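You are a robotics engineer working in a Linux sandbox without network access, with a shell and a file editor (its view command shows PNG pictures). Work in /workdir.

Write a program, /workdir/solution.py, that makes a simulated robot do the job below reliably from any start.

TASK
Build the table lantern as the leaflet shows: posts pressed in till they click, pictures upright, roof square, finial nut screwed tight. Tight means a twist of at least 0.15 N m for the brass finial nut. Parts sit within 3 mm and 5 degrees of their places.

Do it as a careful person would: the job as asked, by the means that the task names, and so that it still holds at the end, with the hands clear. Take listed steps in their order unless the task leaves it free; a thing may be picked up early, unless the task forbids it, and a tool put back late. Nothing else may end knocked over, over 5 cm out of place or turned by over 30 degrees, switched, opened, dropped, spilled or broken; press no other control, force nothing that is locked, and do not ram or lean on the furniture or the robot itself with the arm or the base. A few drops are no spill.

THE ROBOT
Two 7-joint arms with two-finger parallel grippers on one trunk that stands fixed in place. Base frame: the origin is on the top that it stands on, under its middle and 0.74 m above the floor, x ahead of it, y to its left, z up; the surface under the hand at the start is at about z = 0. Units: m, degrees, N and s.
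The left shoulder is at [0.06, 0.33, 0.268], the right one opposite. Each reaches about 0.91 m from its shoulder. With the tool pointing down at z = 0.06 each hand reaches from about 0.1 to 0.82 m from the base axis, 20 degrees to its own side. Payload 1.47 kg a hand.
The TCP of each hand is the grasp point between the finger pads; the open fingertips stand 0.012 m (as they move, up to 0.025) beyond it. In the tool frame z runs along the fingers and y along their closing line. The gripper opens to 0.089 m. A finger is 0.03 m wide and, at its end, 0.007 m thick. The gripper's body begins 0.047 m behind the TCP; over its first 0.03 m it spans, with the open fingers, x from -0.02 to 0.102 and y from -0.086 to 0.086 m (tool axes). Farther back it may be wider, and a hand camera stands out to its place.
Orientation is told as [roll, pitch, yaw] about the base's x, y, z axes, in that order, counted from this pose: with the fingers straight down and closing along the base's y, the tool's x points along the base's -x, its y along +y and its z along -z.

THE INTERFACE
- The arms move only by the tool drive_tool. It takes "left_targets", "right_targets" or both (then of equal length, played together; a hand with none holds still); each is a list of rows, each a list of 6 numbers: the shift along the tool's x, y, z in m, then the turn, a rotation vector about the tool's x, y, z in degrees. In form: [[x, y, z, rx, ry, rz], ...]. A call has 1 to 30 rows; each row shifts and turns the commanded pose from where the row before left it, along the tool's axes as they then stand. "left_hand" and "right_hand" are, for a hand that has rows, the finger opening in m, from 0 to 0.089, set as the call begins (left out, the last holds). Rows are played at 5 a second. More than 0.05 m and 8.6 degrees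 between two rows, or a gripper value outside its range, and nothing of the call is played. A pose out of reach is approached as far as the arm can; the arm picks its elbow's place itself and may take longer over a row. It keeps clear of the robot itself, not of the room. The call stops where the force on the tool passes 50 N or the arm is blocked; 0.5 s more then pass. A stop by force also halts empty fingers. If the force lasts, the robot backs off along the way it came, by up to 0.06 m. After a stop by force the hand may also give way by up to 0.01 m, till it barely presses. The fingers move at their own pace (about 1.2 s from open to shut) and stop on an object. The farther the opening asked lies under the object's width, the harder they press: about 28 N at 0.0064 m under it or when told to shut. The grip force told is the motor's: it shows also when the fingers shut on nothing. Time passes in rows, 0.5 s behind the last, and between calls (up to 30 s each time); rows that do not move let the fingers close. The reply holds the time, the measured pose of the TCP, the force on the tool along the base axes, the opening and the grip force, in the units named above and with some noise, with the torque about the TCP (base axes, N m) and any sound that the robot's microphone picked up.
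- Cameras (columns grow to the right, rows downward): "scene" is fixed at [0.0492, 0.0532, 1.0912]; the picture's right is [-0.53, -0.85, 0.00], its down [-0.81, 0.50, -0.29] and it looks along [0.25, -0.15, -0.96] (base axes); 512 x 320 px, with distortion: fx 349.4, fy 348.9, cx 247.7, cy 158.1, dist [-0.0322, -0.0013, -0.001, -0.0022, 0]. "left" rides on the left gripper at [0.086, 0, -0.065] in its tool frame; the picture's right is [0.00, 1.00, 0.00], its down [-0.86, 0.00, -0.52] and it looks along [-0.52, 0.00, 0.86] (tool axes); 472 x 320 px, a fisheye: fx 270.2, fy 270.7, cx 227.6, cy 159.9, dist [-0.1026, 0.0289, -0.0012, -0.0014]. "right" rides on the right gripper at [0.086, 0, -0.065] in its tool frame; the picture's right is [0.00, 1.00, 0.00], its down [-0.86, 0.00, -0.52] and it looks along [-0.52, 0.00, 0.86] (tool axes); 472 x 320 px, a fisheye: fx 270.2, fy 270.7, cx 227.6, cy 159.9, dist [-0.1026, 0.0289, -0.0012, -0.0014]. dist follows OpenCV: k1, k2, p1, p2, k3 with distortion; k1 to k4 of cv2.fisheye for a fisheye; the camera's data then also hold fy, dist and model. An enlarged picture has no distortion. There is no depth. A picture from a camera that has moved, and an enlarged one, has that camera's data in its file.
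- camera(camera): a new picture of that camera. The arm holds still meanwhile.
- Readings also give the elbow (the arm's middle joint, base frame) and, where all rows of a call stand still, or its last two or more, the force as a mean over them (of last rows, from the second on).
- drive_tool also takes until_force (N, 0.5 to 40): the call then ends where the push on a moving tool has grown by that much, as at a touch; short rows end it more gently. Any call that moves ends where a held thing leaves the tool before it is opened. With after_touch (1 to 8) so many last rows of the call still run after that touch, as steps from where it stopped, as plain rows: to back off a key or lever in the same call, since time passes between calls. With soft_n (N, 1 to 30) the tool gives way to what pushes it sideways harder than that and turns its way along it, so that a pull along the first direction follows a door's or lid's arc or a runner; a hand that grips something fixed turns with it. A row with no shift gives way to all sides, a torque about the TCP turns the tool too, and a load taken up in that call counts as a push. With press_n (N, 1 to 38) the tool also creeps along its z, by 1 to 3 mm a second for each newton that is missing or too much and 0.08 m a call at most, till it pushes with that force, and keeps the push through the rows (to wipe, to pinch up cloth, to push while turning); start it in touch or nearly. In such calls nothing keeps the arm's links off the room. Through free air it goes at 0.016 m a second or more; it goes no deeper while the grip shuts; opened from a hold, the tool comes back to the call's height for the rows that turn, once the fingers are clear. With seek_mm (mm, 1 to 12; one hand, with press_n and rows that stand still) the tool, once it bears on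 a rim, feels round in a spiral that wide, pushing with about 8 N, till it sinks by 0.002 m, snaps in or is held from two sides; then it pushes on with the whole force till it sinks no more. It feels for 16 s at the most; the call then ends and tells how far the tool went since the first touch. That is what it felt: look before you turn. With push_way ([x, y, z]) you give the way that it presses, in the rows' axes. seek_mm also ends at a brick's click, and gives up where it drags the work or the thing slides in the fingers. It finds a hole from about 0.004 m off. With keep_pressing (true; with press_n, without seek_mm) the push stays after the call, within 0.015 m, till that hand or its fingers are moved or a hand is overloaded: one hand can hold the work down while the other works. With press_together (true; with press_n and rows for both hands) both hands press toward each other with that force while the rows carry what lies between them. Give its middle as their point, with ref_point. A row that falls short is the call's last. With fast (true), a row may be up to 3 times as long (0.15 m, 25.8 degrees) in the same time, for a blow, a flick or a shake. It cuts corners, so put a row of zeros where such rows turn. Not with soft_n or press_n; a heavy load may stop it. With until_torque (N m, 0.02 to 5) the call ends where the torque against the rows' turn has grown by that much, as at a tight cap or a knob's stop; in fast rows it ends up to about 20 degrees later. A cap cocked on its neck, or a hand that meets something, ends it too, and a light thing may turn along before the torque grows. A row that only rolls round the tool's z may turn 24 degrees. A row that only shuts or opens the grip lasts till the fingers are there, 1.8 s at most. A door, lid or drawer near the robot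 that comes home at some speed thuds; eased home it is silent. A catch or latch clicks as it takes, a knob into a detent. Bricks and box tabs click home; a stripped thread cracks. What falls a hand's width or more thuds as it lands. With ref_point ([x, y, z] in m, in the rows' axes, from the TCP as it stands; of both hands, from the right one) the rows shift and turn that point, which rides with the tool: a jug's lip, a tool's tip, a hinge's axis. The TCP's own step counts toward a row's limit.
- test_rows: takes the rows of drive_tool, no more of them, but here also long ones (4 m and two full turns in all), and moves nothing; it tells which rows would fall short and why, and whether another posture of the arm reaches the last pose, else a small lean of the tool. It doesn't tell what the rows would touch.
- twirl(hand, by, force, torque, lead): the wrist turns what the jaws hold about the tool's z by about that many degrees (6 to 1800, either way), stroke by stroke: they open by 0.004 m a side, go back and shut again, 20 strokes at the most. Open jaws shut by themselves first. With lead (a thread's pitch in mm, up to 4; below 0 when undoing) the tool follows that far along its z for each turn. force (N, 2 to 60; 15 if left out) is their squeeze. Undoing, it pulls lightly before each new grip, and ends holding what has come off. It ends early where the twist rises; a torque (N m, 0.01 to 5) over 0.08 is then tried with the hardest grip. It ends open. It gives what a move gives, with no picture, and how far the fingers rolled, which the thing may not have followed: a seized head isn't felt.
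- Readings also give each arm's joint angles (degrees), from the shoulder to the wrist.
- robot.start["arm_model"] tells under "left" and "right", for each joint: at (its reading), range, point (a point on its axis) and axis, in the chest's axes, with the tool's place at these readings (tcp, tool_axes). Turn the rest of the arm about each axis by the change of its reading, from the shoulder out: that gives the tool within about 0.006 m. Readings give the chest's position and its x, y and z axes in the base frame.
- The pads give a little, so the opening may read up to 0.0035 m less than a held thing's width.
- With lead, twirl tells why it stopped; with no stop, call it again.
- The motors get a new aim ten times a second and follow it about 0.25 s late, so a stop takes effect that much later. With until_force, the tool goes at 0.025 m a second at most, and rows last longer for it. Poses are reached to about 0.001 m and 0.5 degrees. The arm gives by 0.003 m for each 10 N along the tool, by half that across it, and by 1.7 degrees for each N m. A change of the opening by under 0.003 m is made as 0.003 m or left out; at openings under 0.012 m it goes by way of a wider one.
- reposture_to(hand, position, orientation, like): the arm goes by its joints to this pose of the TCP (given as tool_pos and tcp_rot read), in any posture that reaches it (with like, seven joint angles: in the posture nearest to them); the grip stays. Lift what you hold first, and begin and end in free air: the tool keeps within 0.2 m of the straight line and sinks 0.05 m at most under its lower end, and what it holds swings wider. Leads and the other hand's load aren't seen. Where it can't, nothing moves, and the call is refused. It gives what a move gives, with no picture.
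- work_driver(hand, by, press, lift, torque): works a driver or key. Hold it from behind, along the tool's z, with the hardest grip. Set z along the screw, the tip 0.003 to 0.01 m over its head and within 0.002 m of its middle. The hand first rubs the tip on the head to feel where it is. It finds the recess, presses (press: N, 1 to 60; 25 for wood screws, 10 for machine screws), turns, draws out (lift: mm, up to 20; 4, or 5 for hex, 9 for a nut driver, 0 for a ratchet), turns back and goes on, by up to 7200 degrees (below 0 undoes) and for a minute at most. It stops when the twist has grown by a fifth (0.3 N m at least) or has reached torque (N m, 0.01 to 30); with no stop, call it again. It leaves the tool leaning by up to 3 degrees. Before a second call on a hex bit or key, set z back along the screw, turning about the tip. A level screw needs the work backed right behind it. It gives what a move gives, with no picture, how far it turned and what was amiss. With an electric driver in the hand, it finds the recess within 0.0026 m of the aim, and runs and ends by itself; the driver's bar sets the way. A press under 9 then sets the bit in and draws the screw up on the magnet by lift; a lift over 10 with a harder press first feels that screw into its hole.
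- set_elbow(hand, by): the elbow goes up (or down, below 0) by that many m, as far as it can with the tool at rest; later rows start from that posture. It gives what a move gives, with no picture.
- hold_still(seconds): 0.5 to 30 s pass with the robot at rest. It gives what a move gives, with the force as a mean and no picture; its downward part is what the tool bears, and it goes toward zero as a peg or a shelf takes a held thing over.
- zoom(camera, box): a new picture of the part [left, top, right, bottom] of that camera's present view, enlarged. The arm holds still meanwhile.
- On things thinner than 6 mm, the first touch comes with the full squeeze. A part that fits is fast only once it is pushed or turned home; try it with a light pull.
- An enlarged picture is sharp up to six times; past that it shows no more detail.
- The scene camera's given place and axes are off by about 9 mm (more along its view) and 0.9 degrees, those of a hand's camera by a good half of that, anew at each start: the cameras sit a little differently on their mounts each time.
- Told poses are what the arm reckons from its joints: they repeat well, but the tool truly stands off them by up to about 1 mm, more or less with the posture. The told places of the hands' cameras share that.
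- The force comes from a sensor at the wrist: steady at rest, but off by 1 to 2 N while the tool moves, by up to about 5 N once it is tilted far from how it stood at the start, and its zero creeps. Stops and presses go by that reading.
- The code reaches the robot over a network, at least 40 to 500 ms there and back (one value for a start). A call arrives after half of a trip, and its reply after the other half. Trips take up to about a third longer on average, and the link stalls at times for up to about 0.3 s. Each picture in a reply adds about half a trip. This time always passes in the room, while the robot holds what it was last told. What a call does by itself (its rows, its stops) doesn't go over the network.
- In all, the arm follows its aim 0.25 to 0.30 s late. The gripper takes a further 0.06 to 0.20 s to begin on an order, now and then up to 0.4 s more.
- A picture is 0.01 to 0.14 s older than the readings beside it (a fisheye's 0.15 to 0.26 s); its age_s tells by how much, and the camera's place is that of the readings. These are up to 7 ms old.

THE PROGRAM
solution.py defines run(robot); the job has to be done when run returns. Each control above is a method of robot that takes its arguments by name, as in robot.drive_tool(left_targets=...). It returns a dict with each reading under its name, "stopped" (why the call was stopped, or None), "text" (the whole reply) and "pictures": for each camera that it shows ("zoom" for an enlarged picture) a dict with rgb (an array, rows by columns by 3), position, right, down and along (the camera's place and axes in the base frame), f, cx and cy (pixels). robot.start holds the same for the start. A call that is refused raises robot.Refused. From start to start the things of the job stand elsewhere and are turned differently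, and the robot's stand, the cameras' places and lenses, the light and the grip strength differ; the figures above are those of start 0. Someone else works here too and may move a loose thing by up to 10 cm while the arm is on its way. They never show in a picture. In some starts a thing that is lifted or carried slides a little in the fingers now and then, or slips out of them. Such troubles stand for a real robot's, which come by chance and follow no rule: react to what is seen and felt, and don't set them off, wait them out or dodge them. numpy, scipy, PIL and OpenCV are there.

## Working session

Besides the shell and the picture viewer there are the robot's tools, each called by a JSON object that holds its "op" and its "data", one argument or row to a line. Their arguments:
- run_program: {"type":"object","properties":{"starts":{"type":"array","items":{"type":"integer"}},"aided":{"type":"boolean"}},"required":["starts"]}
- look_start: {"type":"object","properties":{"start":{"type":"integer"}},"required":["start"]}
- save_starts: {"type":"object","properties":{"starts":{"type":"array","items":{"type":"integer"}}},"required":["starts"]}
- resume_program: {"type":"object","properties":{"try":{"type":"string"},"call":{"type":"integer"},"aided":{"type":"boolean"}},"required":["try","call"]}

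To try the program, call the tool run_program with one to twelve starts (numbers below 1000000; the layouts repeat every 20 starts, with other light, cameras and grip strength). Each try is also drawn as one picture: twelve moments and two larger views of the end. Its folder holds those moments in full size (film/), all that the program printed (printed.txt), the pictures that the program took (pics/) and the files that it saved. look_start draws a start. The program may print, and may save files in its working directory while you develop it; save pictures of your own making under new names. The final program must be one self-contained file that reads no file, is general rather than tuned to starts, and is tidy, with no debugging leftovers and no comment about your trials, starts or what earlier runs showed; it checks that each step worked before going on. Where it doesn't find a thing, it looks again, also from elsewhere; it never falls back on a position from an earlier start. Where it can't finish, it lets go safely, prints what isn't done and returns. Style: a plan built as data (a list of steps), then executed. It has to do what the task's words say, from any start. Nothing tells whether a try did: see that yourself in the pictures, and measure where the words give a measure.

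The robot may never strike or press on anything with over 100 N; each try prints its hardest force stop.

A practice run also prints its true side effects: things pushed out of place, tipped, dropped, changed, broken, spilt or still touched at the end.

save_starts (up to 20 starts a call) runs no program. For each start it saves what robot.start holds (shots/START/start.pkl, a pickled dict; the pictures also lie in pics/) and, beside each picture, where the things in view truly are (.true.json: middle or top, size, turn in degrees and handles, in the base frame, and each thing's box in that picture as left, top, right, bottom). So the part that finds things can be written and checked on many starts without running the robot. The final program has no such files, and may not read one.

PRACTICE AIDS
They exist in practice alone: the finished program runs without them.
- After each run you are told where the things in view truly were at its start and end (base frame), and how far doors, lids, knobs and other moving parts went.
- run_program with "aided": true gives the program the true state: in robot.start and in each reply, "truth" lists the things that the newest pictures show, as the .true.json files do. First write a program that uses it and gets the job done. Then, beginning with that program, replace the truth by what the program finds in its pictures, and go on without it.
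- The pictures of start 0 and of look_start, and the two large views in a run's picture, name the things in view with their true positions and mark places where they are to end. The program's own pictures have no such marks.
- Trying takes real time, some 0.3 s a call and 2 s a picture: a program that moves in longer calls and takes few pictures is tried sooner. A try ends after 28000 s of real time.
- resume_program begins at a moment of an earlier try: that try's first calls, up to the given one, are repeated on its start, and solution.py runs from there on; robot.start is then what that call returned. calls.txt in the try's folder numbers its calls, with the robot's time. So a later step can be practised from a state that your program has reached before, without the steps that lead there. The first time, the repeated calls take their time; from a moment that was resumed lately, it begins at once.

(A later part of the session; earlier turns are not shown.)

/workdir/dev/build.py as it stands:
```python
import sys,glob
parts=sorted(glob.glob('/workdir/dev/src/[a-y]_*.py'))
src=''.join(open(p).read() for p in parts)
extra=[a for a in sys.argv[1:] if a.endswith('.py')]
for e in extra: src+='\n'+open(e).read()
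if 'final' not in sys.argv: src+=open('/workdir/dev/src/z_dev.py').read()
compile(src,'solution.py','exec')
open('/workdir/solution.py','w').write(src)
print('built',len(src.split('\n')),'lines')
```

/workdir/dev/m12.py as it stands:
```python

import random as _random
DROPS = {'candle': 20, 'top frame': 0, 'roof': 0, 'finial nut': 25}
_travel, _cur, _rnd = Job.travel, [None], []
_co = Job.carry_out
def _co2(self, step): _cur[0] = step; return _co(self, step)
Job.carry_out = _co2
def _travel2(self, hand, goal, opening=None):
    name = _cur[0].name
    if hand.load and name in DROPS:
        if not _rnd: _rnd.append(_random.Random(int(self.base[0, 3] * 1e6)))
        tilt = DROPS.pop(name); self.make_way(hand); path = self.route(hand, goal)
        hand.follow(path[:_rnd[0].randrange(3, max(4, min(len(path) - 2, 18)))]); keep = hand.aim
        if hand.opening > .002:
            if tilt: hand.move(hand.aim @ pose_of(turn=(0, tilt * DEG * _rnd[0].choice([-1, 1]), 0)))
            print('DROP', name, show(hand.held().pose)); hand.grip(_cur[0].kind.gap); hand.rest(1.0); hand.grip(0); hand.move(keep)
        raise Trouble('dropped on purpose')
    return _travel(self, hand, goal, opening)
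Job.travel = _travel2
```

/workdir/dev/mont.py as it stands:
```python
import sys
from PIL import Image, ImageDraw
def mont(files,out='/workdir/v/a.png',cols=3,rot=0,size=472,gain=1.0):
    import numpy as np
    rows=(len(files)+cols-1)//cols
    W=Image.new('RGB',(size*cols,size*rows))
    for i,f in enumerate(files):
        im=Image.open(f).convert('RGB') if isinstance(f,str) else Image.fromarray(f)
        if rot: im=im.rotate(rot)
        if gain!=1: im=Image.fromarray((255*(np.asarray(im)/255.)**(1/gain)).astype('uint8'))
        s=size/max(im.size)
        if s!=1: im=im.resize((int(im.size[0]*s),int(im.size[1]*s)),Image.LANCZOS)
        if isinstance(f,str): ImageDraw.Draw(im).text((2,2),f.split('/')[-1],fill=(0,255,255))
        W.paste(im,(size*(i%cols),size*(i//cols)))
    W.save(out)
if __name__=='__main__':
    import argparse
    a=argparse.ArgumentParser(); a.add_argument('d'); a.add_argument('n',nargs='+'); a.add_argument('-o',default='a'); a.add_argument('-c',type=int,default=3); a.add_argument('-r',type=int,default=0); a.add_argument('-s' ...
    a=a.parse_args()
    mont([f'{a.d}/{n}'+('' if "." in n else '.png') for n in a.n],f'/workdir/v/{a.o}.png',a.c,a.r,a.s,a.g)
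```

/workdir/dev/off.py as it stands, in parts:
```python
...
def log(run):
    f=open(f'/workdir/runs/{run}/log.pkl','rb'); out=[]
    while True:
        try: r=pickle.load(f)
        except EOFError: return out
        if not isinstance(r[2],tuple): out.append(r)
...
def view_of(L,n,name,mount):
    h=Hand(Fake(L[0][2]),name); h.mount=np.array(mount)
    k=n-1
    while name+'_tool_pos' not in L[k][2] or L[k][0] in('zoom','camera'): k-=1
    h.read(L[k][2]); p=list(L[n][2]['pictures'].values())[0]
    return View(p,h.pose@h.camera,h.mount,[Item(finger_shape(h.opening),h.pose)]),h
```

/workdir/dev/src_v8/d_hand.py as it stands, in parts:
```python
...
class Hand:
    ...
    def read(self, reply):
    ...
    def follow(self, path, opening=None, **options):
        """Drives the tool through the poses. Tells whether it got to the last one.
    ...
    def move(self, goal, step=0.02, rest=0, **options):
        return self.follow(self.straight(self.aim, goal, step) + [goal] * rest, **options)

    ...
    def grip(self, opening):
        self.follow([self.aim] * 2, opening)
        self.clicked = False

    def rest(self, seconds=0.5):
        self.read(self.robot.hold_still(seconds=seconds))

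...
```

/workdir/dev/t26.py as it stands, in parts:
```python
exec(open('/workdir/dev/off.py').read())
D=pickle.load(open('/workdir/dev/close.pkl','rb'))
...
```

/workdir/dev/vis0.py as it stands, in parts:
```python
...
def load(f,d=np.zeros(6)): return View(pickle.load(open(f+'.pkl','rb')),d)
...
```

{"op": "run_program", "data": {
  "starts": [220,221,223,226,227,231,234,235],
  "aided": true
}}

```text
start 220: the program ran to its end; ended at 224 s after 108 calls; force stops 0; side effects: none; picture: runs/034_start220/film.png
truly, at the start (base frame, m): lantern base middle [0.31, -0.115, 0.015], turned -53.0 degrees; painted panel middle [0.257, -0.303, 0.076], turned -92.0 degrees; painted panel middle [0.301, -0.304, 0.076], turned -92.0 degrees; painted panel middle [0.349, -0.306, 0.076], turned -92.0 degrees; painted panel middle [0.397, -0.307, 0.076], turned -92.0 degrees; brass candle socket middle [0.498, -0.036, 0.017], turned 4.0 degrees; battery candle middle [0.488, 0.114, 0.04], turned -23.0 degrees; lantern top frame middle [0.193, -0.49, 0.036], turned -171.0 degrees; lantern roof middle [0.457, -0.538, 0.022], turned -109.0 degrees; lantern post middle [0.37, 0.244, 0.092], turned -79.0 degrees; lantern post middle [0.379, 0.195, 0.092], turned -79.0 degrees; lantern post middle [0.389, 0.146, 0.092], turned -79.0 degrees; lantern post middle [0.399, 0.097, 0.092], turned -79.0 degrees; brass finial nut middle [0.212, 0.21, 0.015], turned -138.0 degrees; post holder middle [0.384, 0.171, 0.011], turned -79.0 degrees; panel holder middle [0.327, -0.305, 0.015], turned -92.0 degrees
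truly, at the end (base frame, m): lantern base middle [0.31, -0.115, 0.015], turned -53.0 degrees; painted panel middle [0.257, -0.303, 0.076], turned -92.0 degrees; painted panel middle [0.299, -0.304, 0.075], turned -92.0 degrees; painted panel middle [0.312, -0.305, 0.097], turned -92.0 degrees; painted panel middle [0.353, -0.306, 0.079], turned -92.0 degrees; brass candle socket middle [0.498, -0.036, 0.017], turned 4.0 degrees; battery candle middle [0.488, 0.114, 0.04], turned -23.0 degrees; lantern top frame middle [0.193, -0.49, 0.036], turned -171.0 degrees; lantern roof middle [0.457, -0.538, 0.022], turned -109.0 degrees; lantern post middle [0.37, 0.244, 0.092], turned -79.0 degrees; lantern post middle [0.379, 0.195, 0.092], turned -79.0 degrees; lantern post middle [0.389, 0.146, 0.092], turned -79.0 degrees; lantern post middle [0.399, 0.097, 0.092], turned -79.0 degrees; brass finial nut middle [0.212, 0.21, 0.015], turned -138.0 degrees
DROP 0 5 [349.5 -305.0 184.2 | [-1.6 -0.1] yaw 88.5] [([0.299, -0.304, 0.075], -92.0, 4), ([0.312, -0.305, 0.097], -92.0, 17)]
DROP 1 3 [398.5 -307.1 124.5 | [-2.   0.2] yaw 88.2] [([0.299, -0.304, 0.075], -92.0, 4), ([0.312, -0.305, 0.097], -92.0, 17), ([0.353, -0.306, 0.079], -92.0, 43)]
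no take the fingers met something on the way to the panel
cpu 25

start 221: the program ran to its end; ended at 222 s after 123 calls; force stops 0; side effects: none; picture: runs/034_start221/film.png
truly, at the start (base frame, m): lantern base middle [0.414, -0.15, 0.015], turned 124.0 degrees; painted panel middle [0.238, -0.329, 0.076], turned -90.0 degrees; painted panel middle [0.282, -0.329, 0.076], turned -90.0 degrees; painted panel middle [0.33, -0.329, 0.076], turned -90.0 degrees; painted panel middle [0.378, -0.329, 0.076], turned -90.0 degrees; brass candle socket middle [0.243, -0.222, 0.017], turned -66.0 degrees; battery candle middle [0.503, 0.024, 0.04], turned -121.0 degrees; lantern top frame middle [0.338, -0.557, 0.036], turned -175.0 degrees; lantern roof middle [0.545, -0.512, 0.022], turned 51.0 degrees; lantern post middle [0.4, 0.19, 0.092], turned -102.0 degrees; lantern post middle [0.39, 0.141, 0.092], turned -102.0 degrees; lantern post middle [0.38, 0.092, 0.092], turned -102.0 degrees; lantern post middle [0.37, 0.043, 0.092], turned -102.0 degrees; brass finial nut middle [0.142, -0.082, 0.015], turned -127.0 degrees; post holder middle [0.385, 0.116, 0.011], turned -102.0 degrees; panel holder middle [0.308, -0.329, 0.015], turned -90.0 degrees
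truly, at the end (base frame, m): lantern base middle [0.414, -0.15, 0.015], turned 124.0 degrees; painted panel middle [0.238, -0.329, 0.076], turned -90.0 degrees; painted panel middle [0.333, -0.296, 0.078], turned -90.0 degrees; painted panel middle [0.261, -0.481, 0.015], turned -7.0 degrees; painted panel middle [0.384, -0.33, 0.075], turned -90.0 degrees; brass candle socket middle [0.243, -0.222, 0.017], turned -66.0 degrees; battery candle middle [0.503, 0.024, 0.04], turned -121.0 degrees; lantern top frame middle [0.338, -0.557, 0.036], turned -175.0 degrees; lantern roof middle [0.545, -0.512, 0.022], turned 51.0 degrees; lantern post middle [0.4, 0.19, 0.092], turned -102.0 degrees; lantern post middle [0.39, 0.141, 0.092], turned -102.0 degrees; lantern post middle [0.38, 0.092, 0.092], turned -102.0 degrees; lantern post middle [0.37, 0.043, 0.092], turned -102.0 degrees; brass finial nut middle [0.142, -0.082, 0.015], turned -127.0 degrees; red tape gun middle [0.284, 0.834, 0.029], turned 10.0 degrees; panel holder middle [0.308, -0.329, 0.015], turned -90.0 degrees
DROP 0 4 [379.8 -329.2 153.7 | [2.1 0. ] yaw -90.5] [([0.383, -0.33, 0.075], -90.0, 4)]
DROP 1 3 [331.8 -328.7 124.4 | [1.3 0.1] yaw -90.1] [([0.261, -0.481, 0.015], -7.0, 80), ([0.383, -0.33, 0.075], -90.0, 4)]
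DROP 2 8 [303.1 -310.9 213.8 | [ 1.2 -0.1] yaw -75.4] [([0.333, -0.296, 0.078], -90.0, 47), ([0.261, -0.481, 0.015], -7.0, 80), ([0.384, -0.33, 0.075], -90.0, 4)]
cpu 26

start 223: the program ran to its end; ended at 162 s after 83 calls; force stops 0; side effects: none; picture: runs/034_start223/film.png
truly, at the start (base frame, m): lantern base middle [0.284, -0.016, 0.015], turned -130.0 degrees; painted panel middle [0.231, -0.211, 0.076], turned -90.0 degrees; painted panel middle [0.275, -0.211, 0.076], turned -90.0 degrees; painted panel middle [0.323, -0.211, 0.076], turned -90.0 degrees; painted panel middle [0.371, -0.211, 0.076], turned -90.0 degrees; brass candle socket middle [0.38, 0.204, 0.017], turned 70.0 degrees; battery candle middle [0.304, 0.338, 0.04], turned -99.0 degrees; lantern top frame middle [0.298, -0.44, 0.036], turned 104.0 degrees; lantern roof middle [0.603, -0.381, 0.022], turned 5.0 degrees; lantern post middle [0.496, 0.264, 0.092], turned -100.0 degrees; lantern post middle [0.487, 0.214, 0.092], turned -100.0 degrees; lantern post middle [0.479, 0.165, 0.092], turned -100.0 degrees; lantern post middle [0.47, 0.116, 0.092], turned -100.0 degrees; brass finial nut middle [0.123, 0.125, 0.015], turned 123.0 degrees; post holder middle [0.483, 0.19, 0.011], turned -100.0 degrees; leaflet middle [0.654, 0.0, 0.133], turned -90.0 degrees
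truly, at the end (base frame, m): lantern base middle [0.284, -0.016, 0.015], turned -130.0 degrees; painted panel middle [0.231, -0.211, 0.076], turned -90.0 degrees; painted panel middle [0.275, -0.211, 0.076], turned -90.0 degrees; painted panel middle [0.321, -0.211, 0.075], turned -90.0 degrees; painted panel middle [0.338, -0.212, 0.096], turned -90.0 degrees; brass candle socket middle [0.38, 0.204, 0.017], turned 70.0 degrees; battery candle middle [0.304, 0.338, 0.04], turned -99.0 degrees; lantern top frame middle [0.298, -0.44, 0.036], turned 104.0 degrees; lantern roof middle [0.603, -0.381, 0.022], turned 5.0 degrees; lantern post middle [0.496, 0.264, 0.092], turned -100.0 degrees; lantern post middle [0.487, 0.214, 0.092], turned -100.0 degrees; lantern post middle [0.479, 0.165, 0.092], turned -100.0 degrees; lantern post middle [0.47, 0.116, 0.092], turned -100.0 degrees; brass finial nut middle [0.123, 0.125, 0.015], turned 123.0 degrees
DROP 0 3 [373.6 -210.7 124.9 | [1.8 0.1] yaw -89.7] [([0.321, -0.211, 0.075], -90.0, 4), ([0.341, -0.211, 0.095], -90.0, 23)]
no take the fingers met something on the way to the panel
cpu 23

start 226: the program ran to its end; ended at 266 s after 126 calls; force stops 0; side effects: none; picture: runs/034_start226/film.png
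truly, at the start (base frame, m): lantern base middle [0.271, -0.053, 0.015], turned 136.0 degrees; painted panel middle [0.188, -0.253, 0.076], turned -82.0 degrees; painted panel middle [0.232, -0.247, 0.076], turned -82.0 degrees; painted panel middle [0.279, -0.24, 0.076], turned -82.0 degrees; painted panel middle [0.327, -0.233, 0.076], turned -82.0 degrees; brass candle socket middle [0.513, 0.253, 0.017], turned -6.0 degrees; battery candle middle [0.296, 0.092, 0.04], turned 105.0 degrees; lantern top frame middle [0.326, -0.456, 0.036], turned 74.0 degrees; lantern roof middle [0.546, -0.442, 0.022], turned -108.0 degrees; lantern post middle [0.43, 0.245, 0.092], turned -90.0 degrees; lantern post middle [0.43, 0.195, 0.092], turned -90.0 degrees; lantern post middle [0.43, 0.145, 0.092], turned -90.0 degrees; lantern post middle [0.43, 0.095, 0.092], turned -90.0 degrees; brass finial nut middle [0.292, 0.209, 0.015], turned -143.0 degrees; post holder middle [0.43, 0.17, 0.011], turned -90.0 degrees; panel holder middle [0.257, -0.243, 0.015], turned -82.0 degrees
truly, at the end (base frame, m): lantern base middle [0.271, -0.053, 0.015], turned 136.0 degrees; painted panel middle [0.188, -0.253, 0.076], turned -82.0 degrees; painted panel middle [0.184, -0.023, 0.026], turned 49.0 degrees; painted panel middle [0.314, -0.213, 0.032], turned 143.0 degrees; painted panel middle [0.446, -0.113, 0.002], turned -105.0 degrees; brass candle socket middle [0.513, 0.253, 0.017], turned -6.0 degrees; battery candle middle [0.296, 0.092, 0.04], turned 105.0 degrees; lantern top frame middle [0.326, -0.456, 0.036], turned 74.0 degrees; lantern roof middle [0.546, -0.442, 0.022], turned -108.0 degrees; lantern post middle [0.43, 0.245, 0.092], turned -90.0 degrees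; lantern post middle [0.43, 0.195, 0.092], turned -90.0 degrees; lantern post middle [0.43, 0.145, 0.092], turned -90.0 degrees; lantern post middle [0.43, 0.095, 0.092], turned -90.0 degrees; brass finial nut middle [0.292, 0.209, 0.015], turned -143.0 degrees
DROP 0 10 [335.0 -115.8 214.9 | [-0.4  0.2] yaw 119.7] [([0.446, -0.113, 0.002], -105.0, 90)]
DROP 1 8 [289.0 -183.9 214.7 | [-1.2 -0.3] yaw 83.2] [([0.23, -0.247, 0.075], -82.0, 4), ([0.314, -0.213, 0.032], 143.0, 90), ([0.446, -0.113, 0.002], -105.0, 90)]
DROP 2 6 [234.2 -248.2 213.9 | [-3.6 -0.1] yaw 98.0] [([0.184, -0.023, 0.026], 49.0, 110), ([0.314, -0.213, 0.032], 143.0, 90), ([0.446, -0.113, 0.002], -105.0, 90)]
cpu 24

start 227: the program ran to its end; ended at 227 s after 125 calls; force stops 0; side effects: none; picture: runs/034_start227/film.png
truly, at the start (base frame, m): lantern base middle [0.19, -0.06, 0.015], turned 54.0 degrees; painted panel middle [0.204, -0.312, 0.076], turned -91.0 degrees; painted panel middle [0.248, -0.313, 0.076], turned -91.0 degrees; painted panel middle [0.296, -0.314, 0.076], turned -91.0 degrees; painted panel middle [0.344, -0.315, 0.076], turned -91.0 degrees; brass candle socket middle [0.135, 0.238, 0.017], turned 9.0 degrees; battery candle middle [0.257, 0.179, 0.04], turned 30.0 degrees; lantern top frame middle [0.207, -0.513, 0.036], turned 28.0 degrees; lantern roof middle [0.42, -0.506, 0.022], turned 34.0 degrees; lantern post middle [0.36, 0.24, 0.092], turned -101.0 degrees; lantern post middle [0.351, 0.191, 0.092], turned -101.0 degrees; lantern post middle [0.341, 0.142, 0.092], turned -101.0 degrees; lantern post middle [0.332, 0.093, 0.092], turned -101.0 degrees; brass finial nut middle [0.425, -0.006, 0.015], turned -96.0 degrees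; post holder middle [0.346, 0.167, 0.011], turned -101.0 degrees; leaflet middle [0.653, -0.089, 0.133], turned -89.0 degrees
truly, at the end (base frame, m): lantern base middle [0.19, -0.06, 0.015], turned 54.0 degrees; painted panel middle [0.204, -0.312, 0.076], turned -91.0 degrees; painted panel middle [0.178, -0.173, 0.02], turned -116.0 degrees; painted panel middle [0.294, -0.314, 0.075], turned -91.0 degrees; painted panel middle [0.359, -0.316, 0.088], turned -91.0 degrees; brass candle socket middle [0.135, 0.238, 0.017], turned 9.0 degrees; battery candle middle [0.257, 0.179, 0.04], turned 30.0 degrees; lantern top frame middle [0.207, -0.513, 0.036], turned 28.0 degrees; lantern roof middle [0.42, -0.506, 0.022], turned 34.0 degrees; lantern post middle [0.36, 0.24, 0.092], turned -101.0 degrees; lantern post middle [0.351, 0.191, 0.092], turned -101.0 degrees; lantern post middle [0.341, 0.142, 0.092], turned -101.0 degrees; lantern post middle [0.332, 0.093, 0.092], turned -101.0 degrees; brass finial nut middle [0.425, -0.006, 0.015], turned -96.0 degrees
DROP 0 4 [343.6 -315.9 153.4 | [1.3 0.1] yaw -91.2] [([0.359, -0.316, 0.089], -91.0, 12)]
DROP 1 2 [296.7 -314.0 95.6 | [ 1.6 -0.1] yaw -91.0] [([0.294, -0.314, 0.075], -91.0, 4), ([0.359, -0.316, 0.088], -91.0, 12)]
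DROP 2 10 [260.9 -202.2 215.2 | [ 0.6 -0.1] yaw -105.1] [([0.178, -0.173, 0.02], -116.0, 90), ([0.294, -0.314, 0.075], -91.0, 4), ([0.359, -0.316, 0.088], -91.0, 12)]
cpu 25

start 231: the program ran to its end; ended at 226 s after 126 calls; force stops 0; side effects: none; picture: runs/034_start231/film.png
truly, at the start (base frame, m): lantern base middle [0.386, -0.054, 0.015], turned -122.0 degrees; painted panel middle [0.298, -0.233, 0.076], turned -118.0 degrees; painted panel middle [0.337, -0.254, 0.076], turned -118.0 degrees; painted panel middle [0.379, -0.277, 0.076], turned -118.0 degrees; painted panel middle [0.421, -0.3, 0.076], turned -118.0 degrees; brass candle socket middle [0.289, 0.191, 0.017], turned -25.0 degrees; battery candle middle [0.238, 0.104, 0.04], turned -165.0 degrees; lantern top frame middle [0.159, -0.469, 0.036], turned 92.0 degrees; lantern roof middle [0.653, -0.41, 0.022], turned -107.0 degrees; lantern post middle [0.4, 0.263, 0.092], turned -83.0 degrees; lantern post middle [0.406, 0.214, 0.092], turned -83.0 degrees; lantern post middle [0.412, 0.164, 0.092], turned -83.0 degrees; lantern post middle [0.418, 0.114, 0.092], turned -83.0 degrees; brass finial nut middle [0.167, 0.151, 0.015], turned 1.0 degrees; panel holder middle [0.359, -0.267, 0.015], turned -118.0 degrees; post holder middle [0.409, 0.189, 0.011], turned -83.0 degrees
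truly, at the end (base frame, m): lantern base middle [0.386, -0.054, 0.015], turned -122.0 degrees; painted panel middle [0.408, -0.069, 0.032], turned -122.0 degrees; painted panel middle [0.335, -0.253, 0.075], turned -118.0 degrees; painted panel middle [0.357, -0.266, 0.089], turned -118.0 degrees; painted panel middle [0.376, -0.156, 0.021], turned -127.0 degrees; brass candle socket middle [0.289, 0.191, 0.017], turned -25.0 degrees; battery candle middle [0.238, 0.104, 0.04], turned -165.0 degrees; lantern top frame middle [0.159, -0.469, 0.036], turned 92.0 degrees; lantern roof middle [0.653, -0.41, 0.022], turned -107.0 degrees; lantern post middle [0.4, 0.263, 0.092], turned -83.0 degrees; lantern post middle [0.406, 0.214, 0.092], turned -83.0 degrees; lantern post middle [0.412, 0.164, 0.092], turned -83.0 degrees; lantern post middle [0.418, 0.114, 0.092], turned -83.0 degrees; brass finial nut middle [0.167, 0.151, 0.015], turned 1.0 degrees
DROP 0 10 [441.1 -178.9 215.3 | [0.7 0.1] yaw -120.5] [([0.376, -0.156, 0.021], -127.0, 88)]
DROP 1 5 [380.2 -277.4 183.2 | [ 1.8 -0. ] yaw -118.6] [([0.335, -0.253, 0.075], -118.0, 4), ([0.353, -0.263, 0.094], -118.0, 23), ([0.376, -0.156, 0.021], -127.0, 88)]
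DROP 2 12 [343.9 -26.1 217.4 | [-0.1 -0. ] yaw -122.5] [([0.408, -0.069, 0.032], -122.0, 90), ([0.335, -0.253, 0.075], -118.0, 4), ([0.357, -0.266, 0.089], -118.0, 24), ([0.376, -0.156, 0.021], -127.0
cpu 24

start 234: the program ran to its end; ended at 217 s after 126 calls; force stops 0; side effects: none; picture: runs/034_start234/film.png
truly, at the start (base frame, m): lantern base middle [0.452, -0.005, 0.015], turned 178.0 degrees; painted panel middle [0.284, -0.16, 0.076], turned -109.0 degrees; painted panel middle [0.325, -0.174, 0.076], turned -109.0 degrees; painted panel middle [0.371, -0.19, 0.076], turned -109.0 degrees; painted panel middle [0.416, -0.206, 0.076], turned -109.0 degrees; brass candle socket middle [0.28, -0.045, 0.017], turned 81.0 degrees; battery candle middle [0.479, 0.199, 0.04], turned 133.0 degrees; lantern top frame middle [0.21, -0.386, 0.036], turned -109.0 degrees; lantern roof middle [0.584, -0.394, 0.022], turned 124.0 degrees; lantern post middle [0.33, 0.285, 0.092], turned -93.0 degrees; lantern post middle [0.327, 0.235, 0.092], turned -93.0 degrees; lantern post middle [0.324, 0.185, 0.092], turned -93.0 degrees; lantern post middle [0.321, 0.135, 0.092], turned -93.0 degrees; brass finial nut middle [0.297, 0.372, 0.015], turned -176.0 degrees; post holder middle [0.326, 0.21, 0.011], turned -93.0 degrees; panel holder middle [0.35, -0.183, 0.015], turned -109.0 degrees
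truly, at the end (base frame, m): lantern base middle [0.452, -0.005, 0.015], turned 178.0 degrees; painted panel middle [0.32, -0.155, 0.096], turned -110.0 degrees; painted panel middle [0.331, -0.176, 0.075], turned -109.0 degrees; painted panel middle [0.491, 0.002, 0.032], turned 143.0 degrees; painted panel middle [0.462, -0.2, 0.044], turned -95.0 degrees; brass candle socket middle [0.28, -0.045, 0.017], turned 81.0 degrees; battery candle middle [0.479, 0.199, 0.04], turned 133.0 degrees; lantern top frame middle [0.21, -0.386, 0.036], turned -109.0 degrees; lantern roof middle [0.584, -0.394, 0.022], turned 124.0 degrees; lantern post middle [0.33, 0.285, 0.092], turned -93.0 degrees; lantern post middle [0.327, 0.235, 0.092], turned -93.0 degrees; lantern post middle [0.324, 0.185, 0.092], turned -93.0 degrees; lantern post middle [0.321, 0.135, 0.092], turned -93.0 degrees; brass finial nut middle [0.297, 0.372, 0.015], turned -176.0 degrees
DROP 0 10 [408.4 -140.2 215.6 | [-1.4 -0.1] yaw 42.0] [([0.491, 0.002, 0.032], 143.0, 90)]
DROP 1 8 [455.6 -145.7 215.8 | [-0.9 -0.1] yaw 76.9] [([0.491, 0.002, 0.032], 143.0, 90), ([0.462, -0.2, 0.044], -95.0, 90)]
DROP 2 6 [281.9 -159.2 213.1 | [1.6 0.1] yaw 70.9] [([0.32, -0.155, 0.096], -110.0, 20), ([0.331, -0.176, 0.075], -109.0, 4), ([0.491, 0.002, 0.032], 143.0, 90), ([0.462, -0.2, 0.044], -95.0, 90)]
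cpu 24

start 235: the program ran to its end; ended at 213 s after 127 calls; force stops 0; side effects: none; picture: runs/034_start235/film.png
truly, at the start (base frame, m): lantern base middle [0.256, -0.096, 0.015], turned 179.0 degrees; painted panel middle [0.216, -0.285, 0.076], turned -74.0 degrees; painted panel middle [0.258, -0.274, 0.076], turned -74.0 degrees; painted panel middle [0.304, -0.261, 0.076], turned -74.0 degrees; painted panel middle [0.35, -0.248, 0.076], turned -74.0 degrees; brass candle socket middle [0.206, 0.062, 0.017], turned -147.0 degrees; battery candle middle [0.447, -0.207, 0.04], turned 0.0 degrees; lantern top frame middle [0.236, -0.46, 0.036], turned -83.0 degrees; lantern roof middle [0.447, -0.622, 0.022], turned 135.0 degrees; lantern post middle [0.431, 0.186, 0.092], turned -128.0 degrees; lantern post middle [0.4, 0.147, 0.092], turned -128.0 degrees; lantern post middle [0.37, 0.107, 0.092], turned -128.0 degrees; lantern post middle [0.339, 0.068, 0.092], turned -128.0 degrees; brass finial nut middle [0.202, 0.214, 0.015], turned -105.0 degrees; post holder middle [0.385, 0.127, 0.011], turned -128.0 degrees; panel holder middle [0.283, -0.267, 0.015], turned -74.0 degrees
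truly, at the end (base frame, m): lantern base middle [0.256, -0.096, 0.015], turned 179.0 degrees; painted panel middle [0.216, -0.285, 0.076], turned -74.0 degrees; painted panel middle [0.324, -0.346, 0.02], turned -88.0 degrees; painted panel middle [0.392, -0.124, 0.002], turned -17.0 degrees; painted panel middle [0.456, -0.25, 0.035], turned -53.0 degrees; brass candle socket middle [0.206, 0.062, 0.017], turned -147.0 degrees; battery candle middle [0.448, -0.205, 0.04], turned 0.0 degrees; lantern top frame middle [0.236, -0.462, 0.036], turned -84.0 degrees; lantern roof middle [0.447, -0.622, 0.022], turned 135.0 degrees; lantern post middle [0.431, 0.186, 0.092], turned -128.0 degrees; lantern post middle [0.4, 0.147, 0.092], turned -128.0 degrees; lantern post middle [0.37, 0.107, 0.092], turned -128.0 degrees; lantern post middle [0.339, 0.068, 0.092], turned -128.0 degrees; brass finial nut middle [0.202, 0.214, 0.015], turned -105.0 degrees
DROP 0 6 [259.6 -271.8 213.5 | [-1.8  0. ] yaw 105.7] [([0.322, -0.344, 0.02], -86.0, 93), ([0.31, -0.258, 0.075], -74.0, 4)]
DROP 1 8 [301.0 -236.5 214.6 | [ 2.7 -0.2] yaw 120.3] [([0.322, -0.345, 0.02], -86.0, 92), ([0.392, -0.124, 0.002], -17.0, 90), ([0.356, -0.246, 0.075], -74.0, 4)]
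DROP 2 6 [353.6 -247.8 213.0 | [ 3.1 -0.1] yaw 105.6] [([0.324, -0.346, 0.02], -88.0, 94), ([0.392, -0.124, 0.002], -17.0, 90), ([0.456, -0.25, 0.035], -53.0, 90)]
cpu 26
```

```bash
cd /workdir; cat > dev/t27.py <<'E'
exec(open('/workdir/dev/off.py').read())
ims=[]
for d in sorted(glob.glob('/workdir/runs/034_*')):
    run=d.split('/')[-1]; L=log(run)
    for f in sorted(glob.glob(d+'/states/d*.pkl')):
        st=pickle.load(open(f,'rb')); ns=[n for n in range(st['n']+1) if L[n][0]=='camera'][-3:]
        im=np.asarray(list(L[ns[1]][2]['pictures'].values())[0]['rgb'])[:300,86:386].copy()
        cv2.putText(im,run[-3:]+f[-6:-4],(3,14),0,.5,(0,255,255),1); ims.append((255*(im/255.)**.75).astype('uint8'))
mont(ims,cols=6,size=270)
E
python3 dev/t27.py
```

```text
(no output)
```

View /workdir/v/a.png

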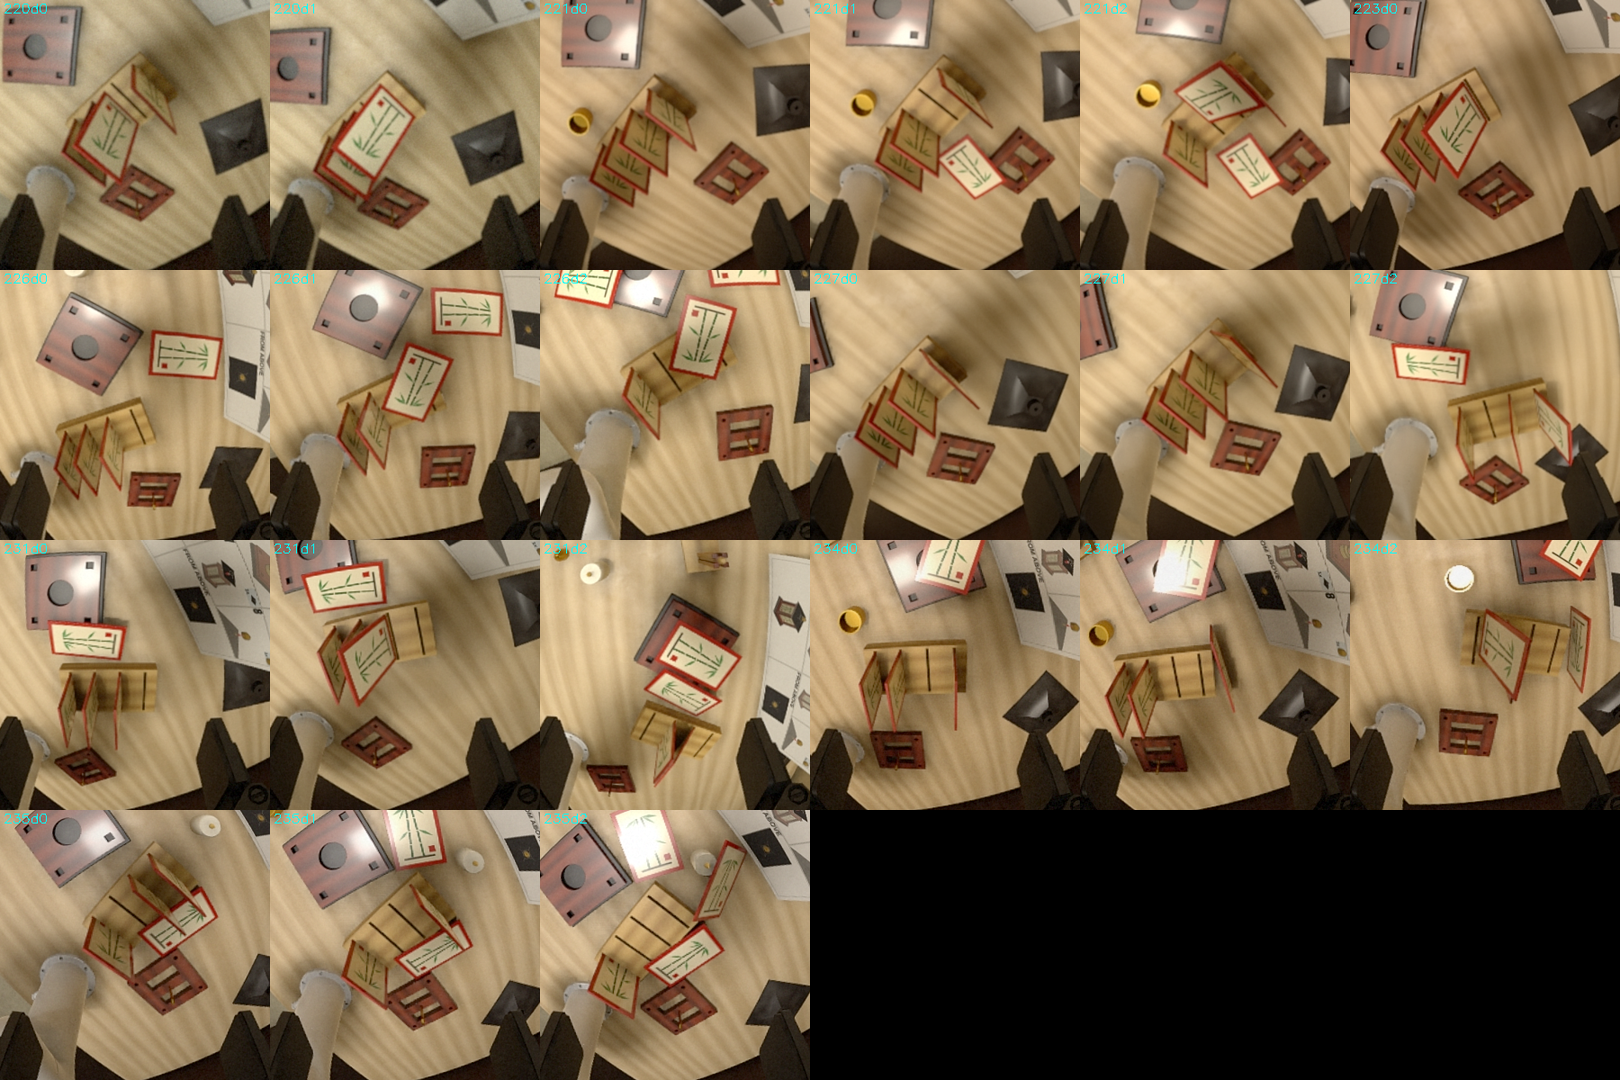

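```bash
cd /workdir; sed -i "s/^DROPS = .*/DROPS = {'top frame': 0, 'roof': 0}/; s/randrange(3, max(4, min(len(path) - 2, 18)))/randrange(4, max(5, min(len(path) - 2, 17)))/" dev/m12.py; python3 - <<'E'
s=open('/workdir/dev/m12.py').read()
s=s.replace("hand.follow(path[:_rnd[0].randrange(4, max(5, min(len(path) - 2, 17)))]); keep = hand.aim","n = _rnd[0].randrange(4, max(5, min(len(path) - 4, 17))); hand.follow(path[:n]); keep = hand.aim")
s=s.replace("hand.grip(_cur[0].kind.gap); hand.rest(1.0); hand.grip(0); hand.move(keep)","hand.follow(path[n:n + 3], _cur[0].kind.gap); hand.rest(1.0); hand.grip(0)")
open('/workdir/dev/m12.py','w').write(s)
E
python3 dev/build.py dev/m12.py
```

```text
built 1643 lines
```

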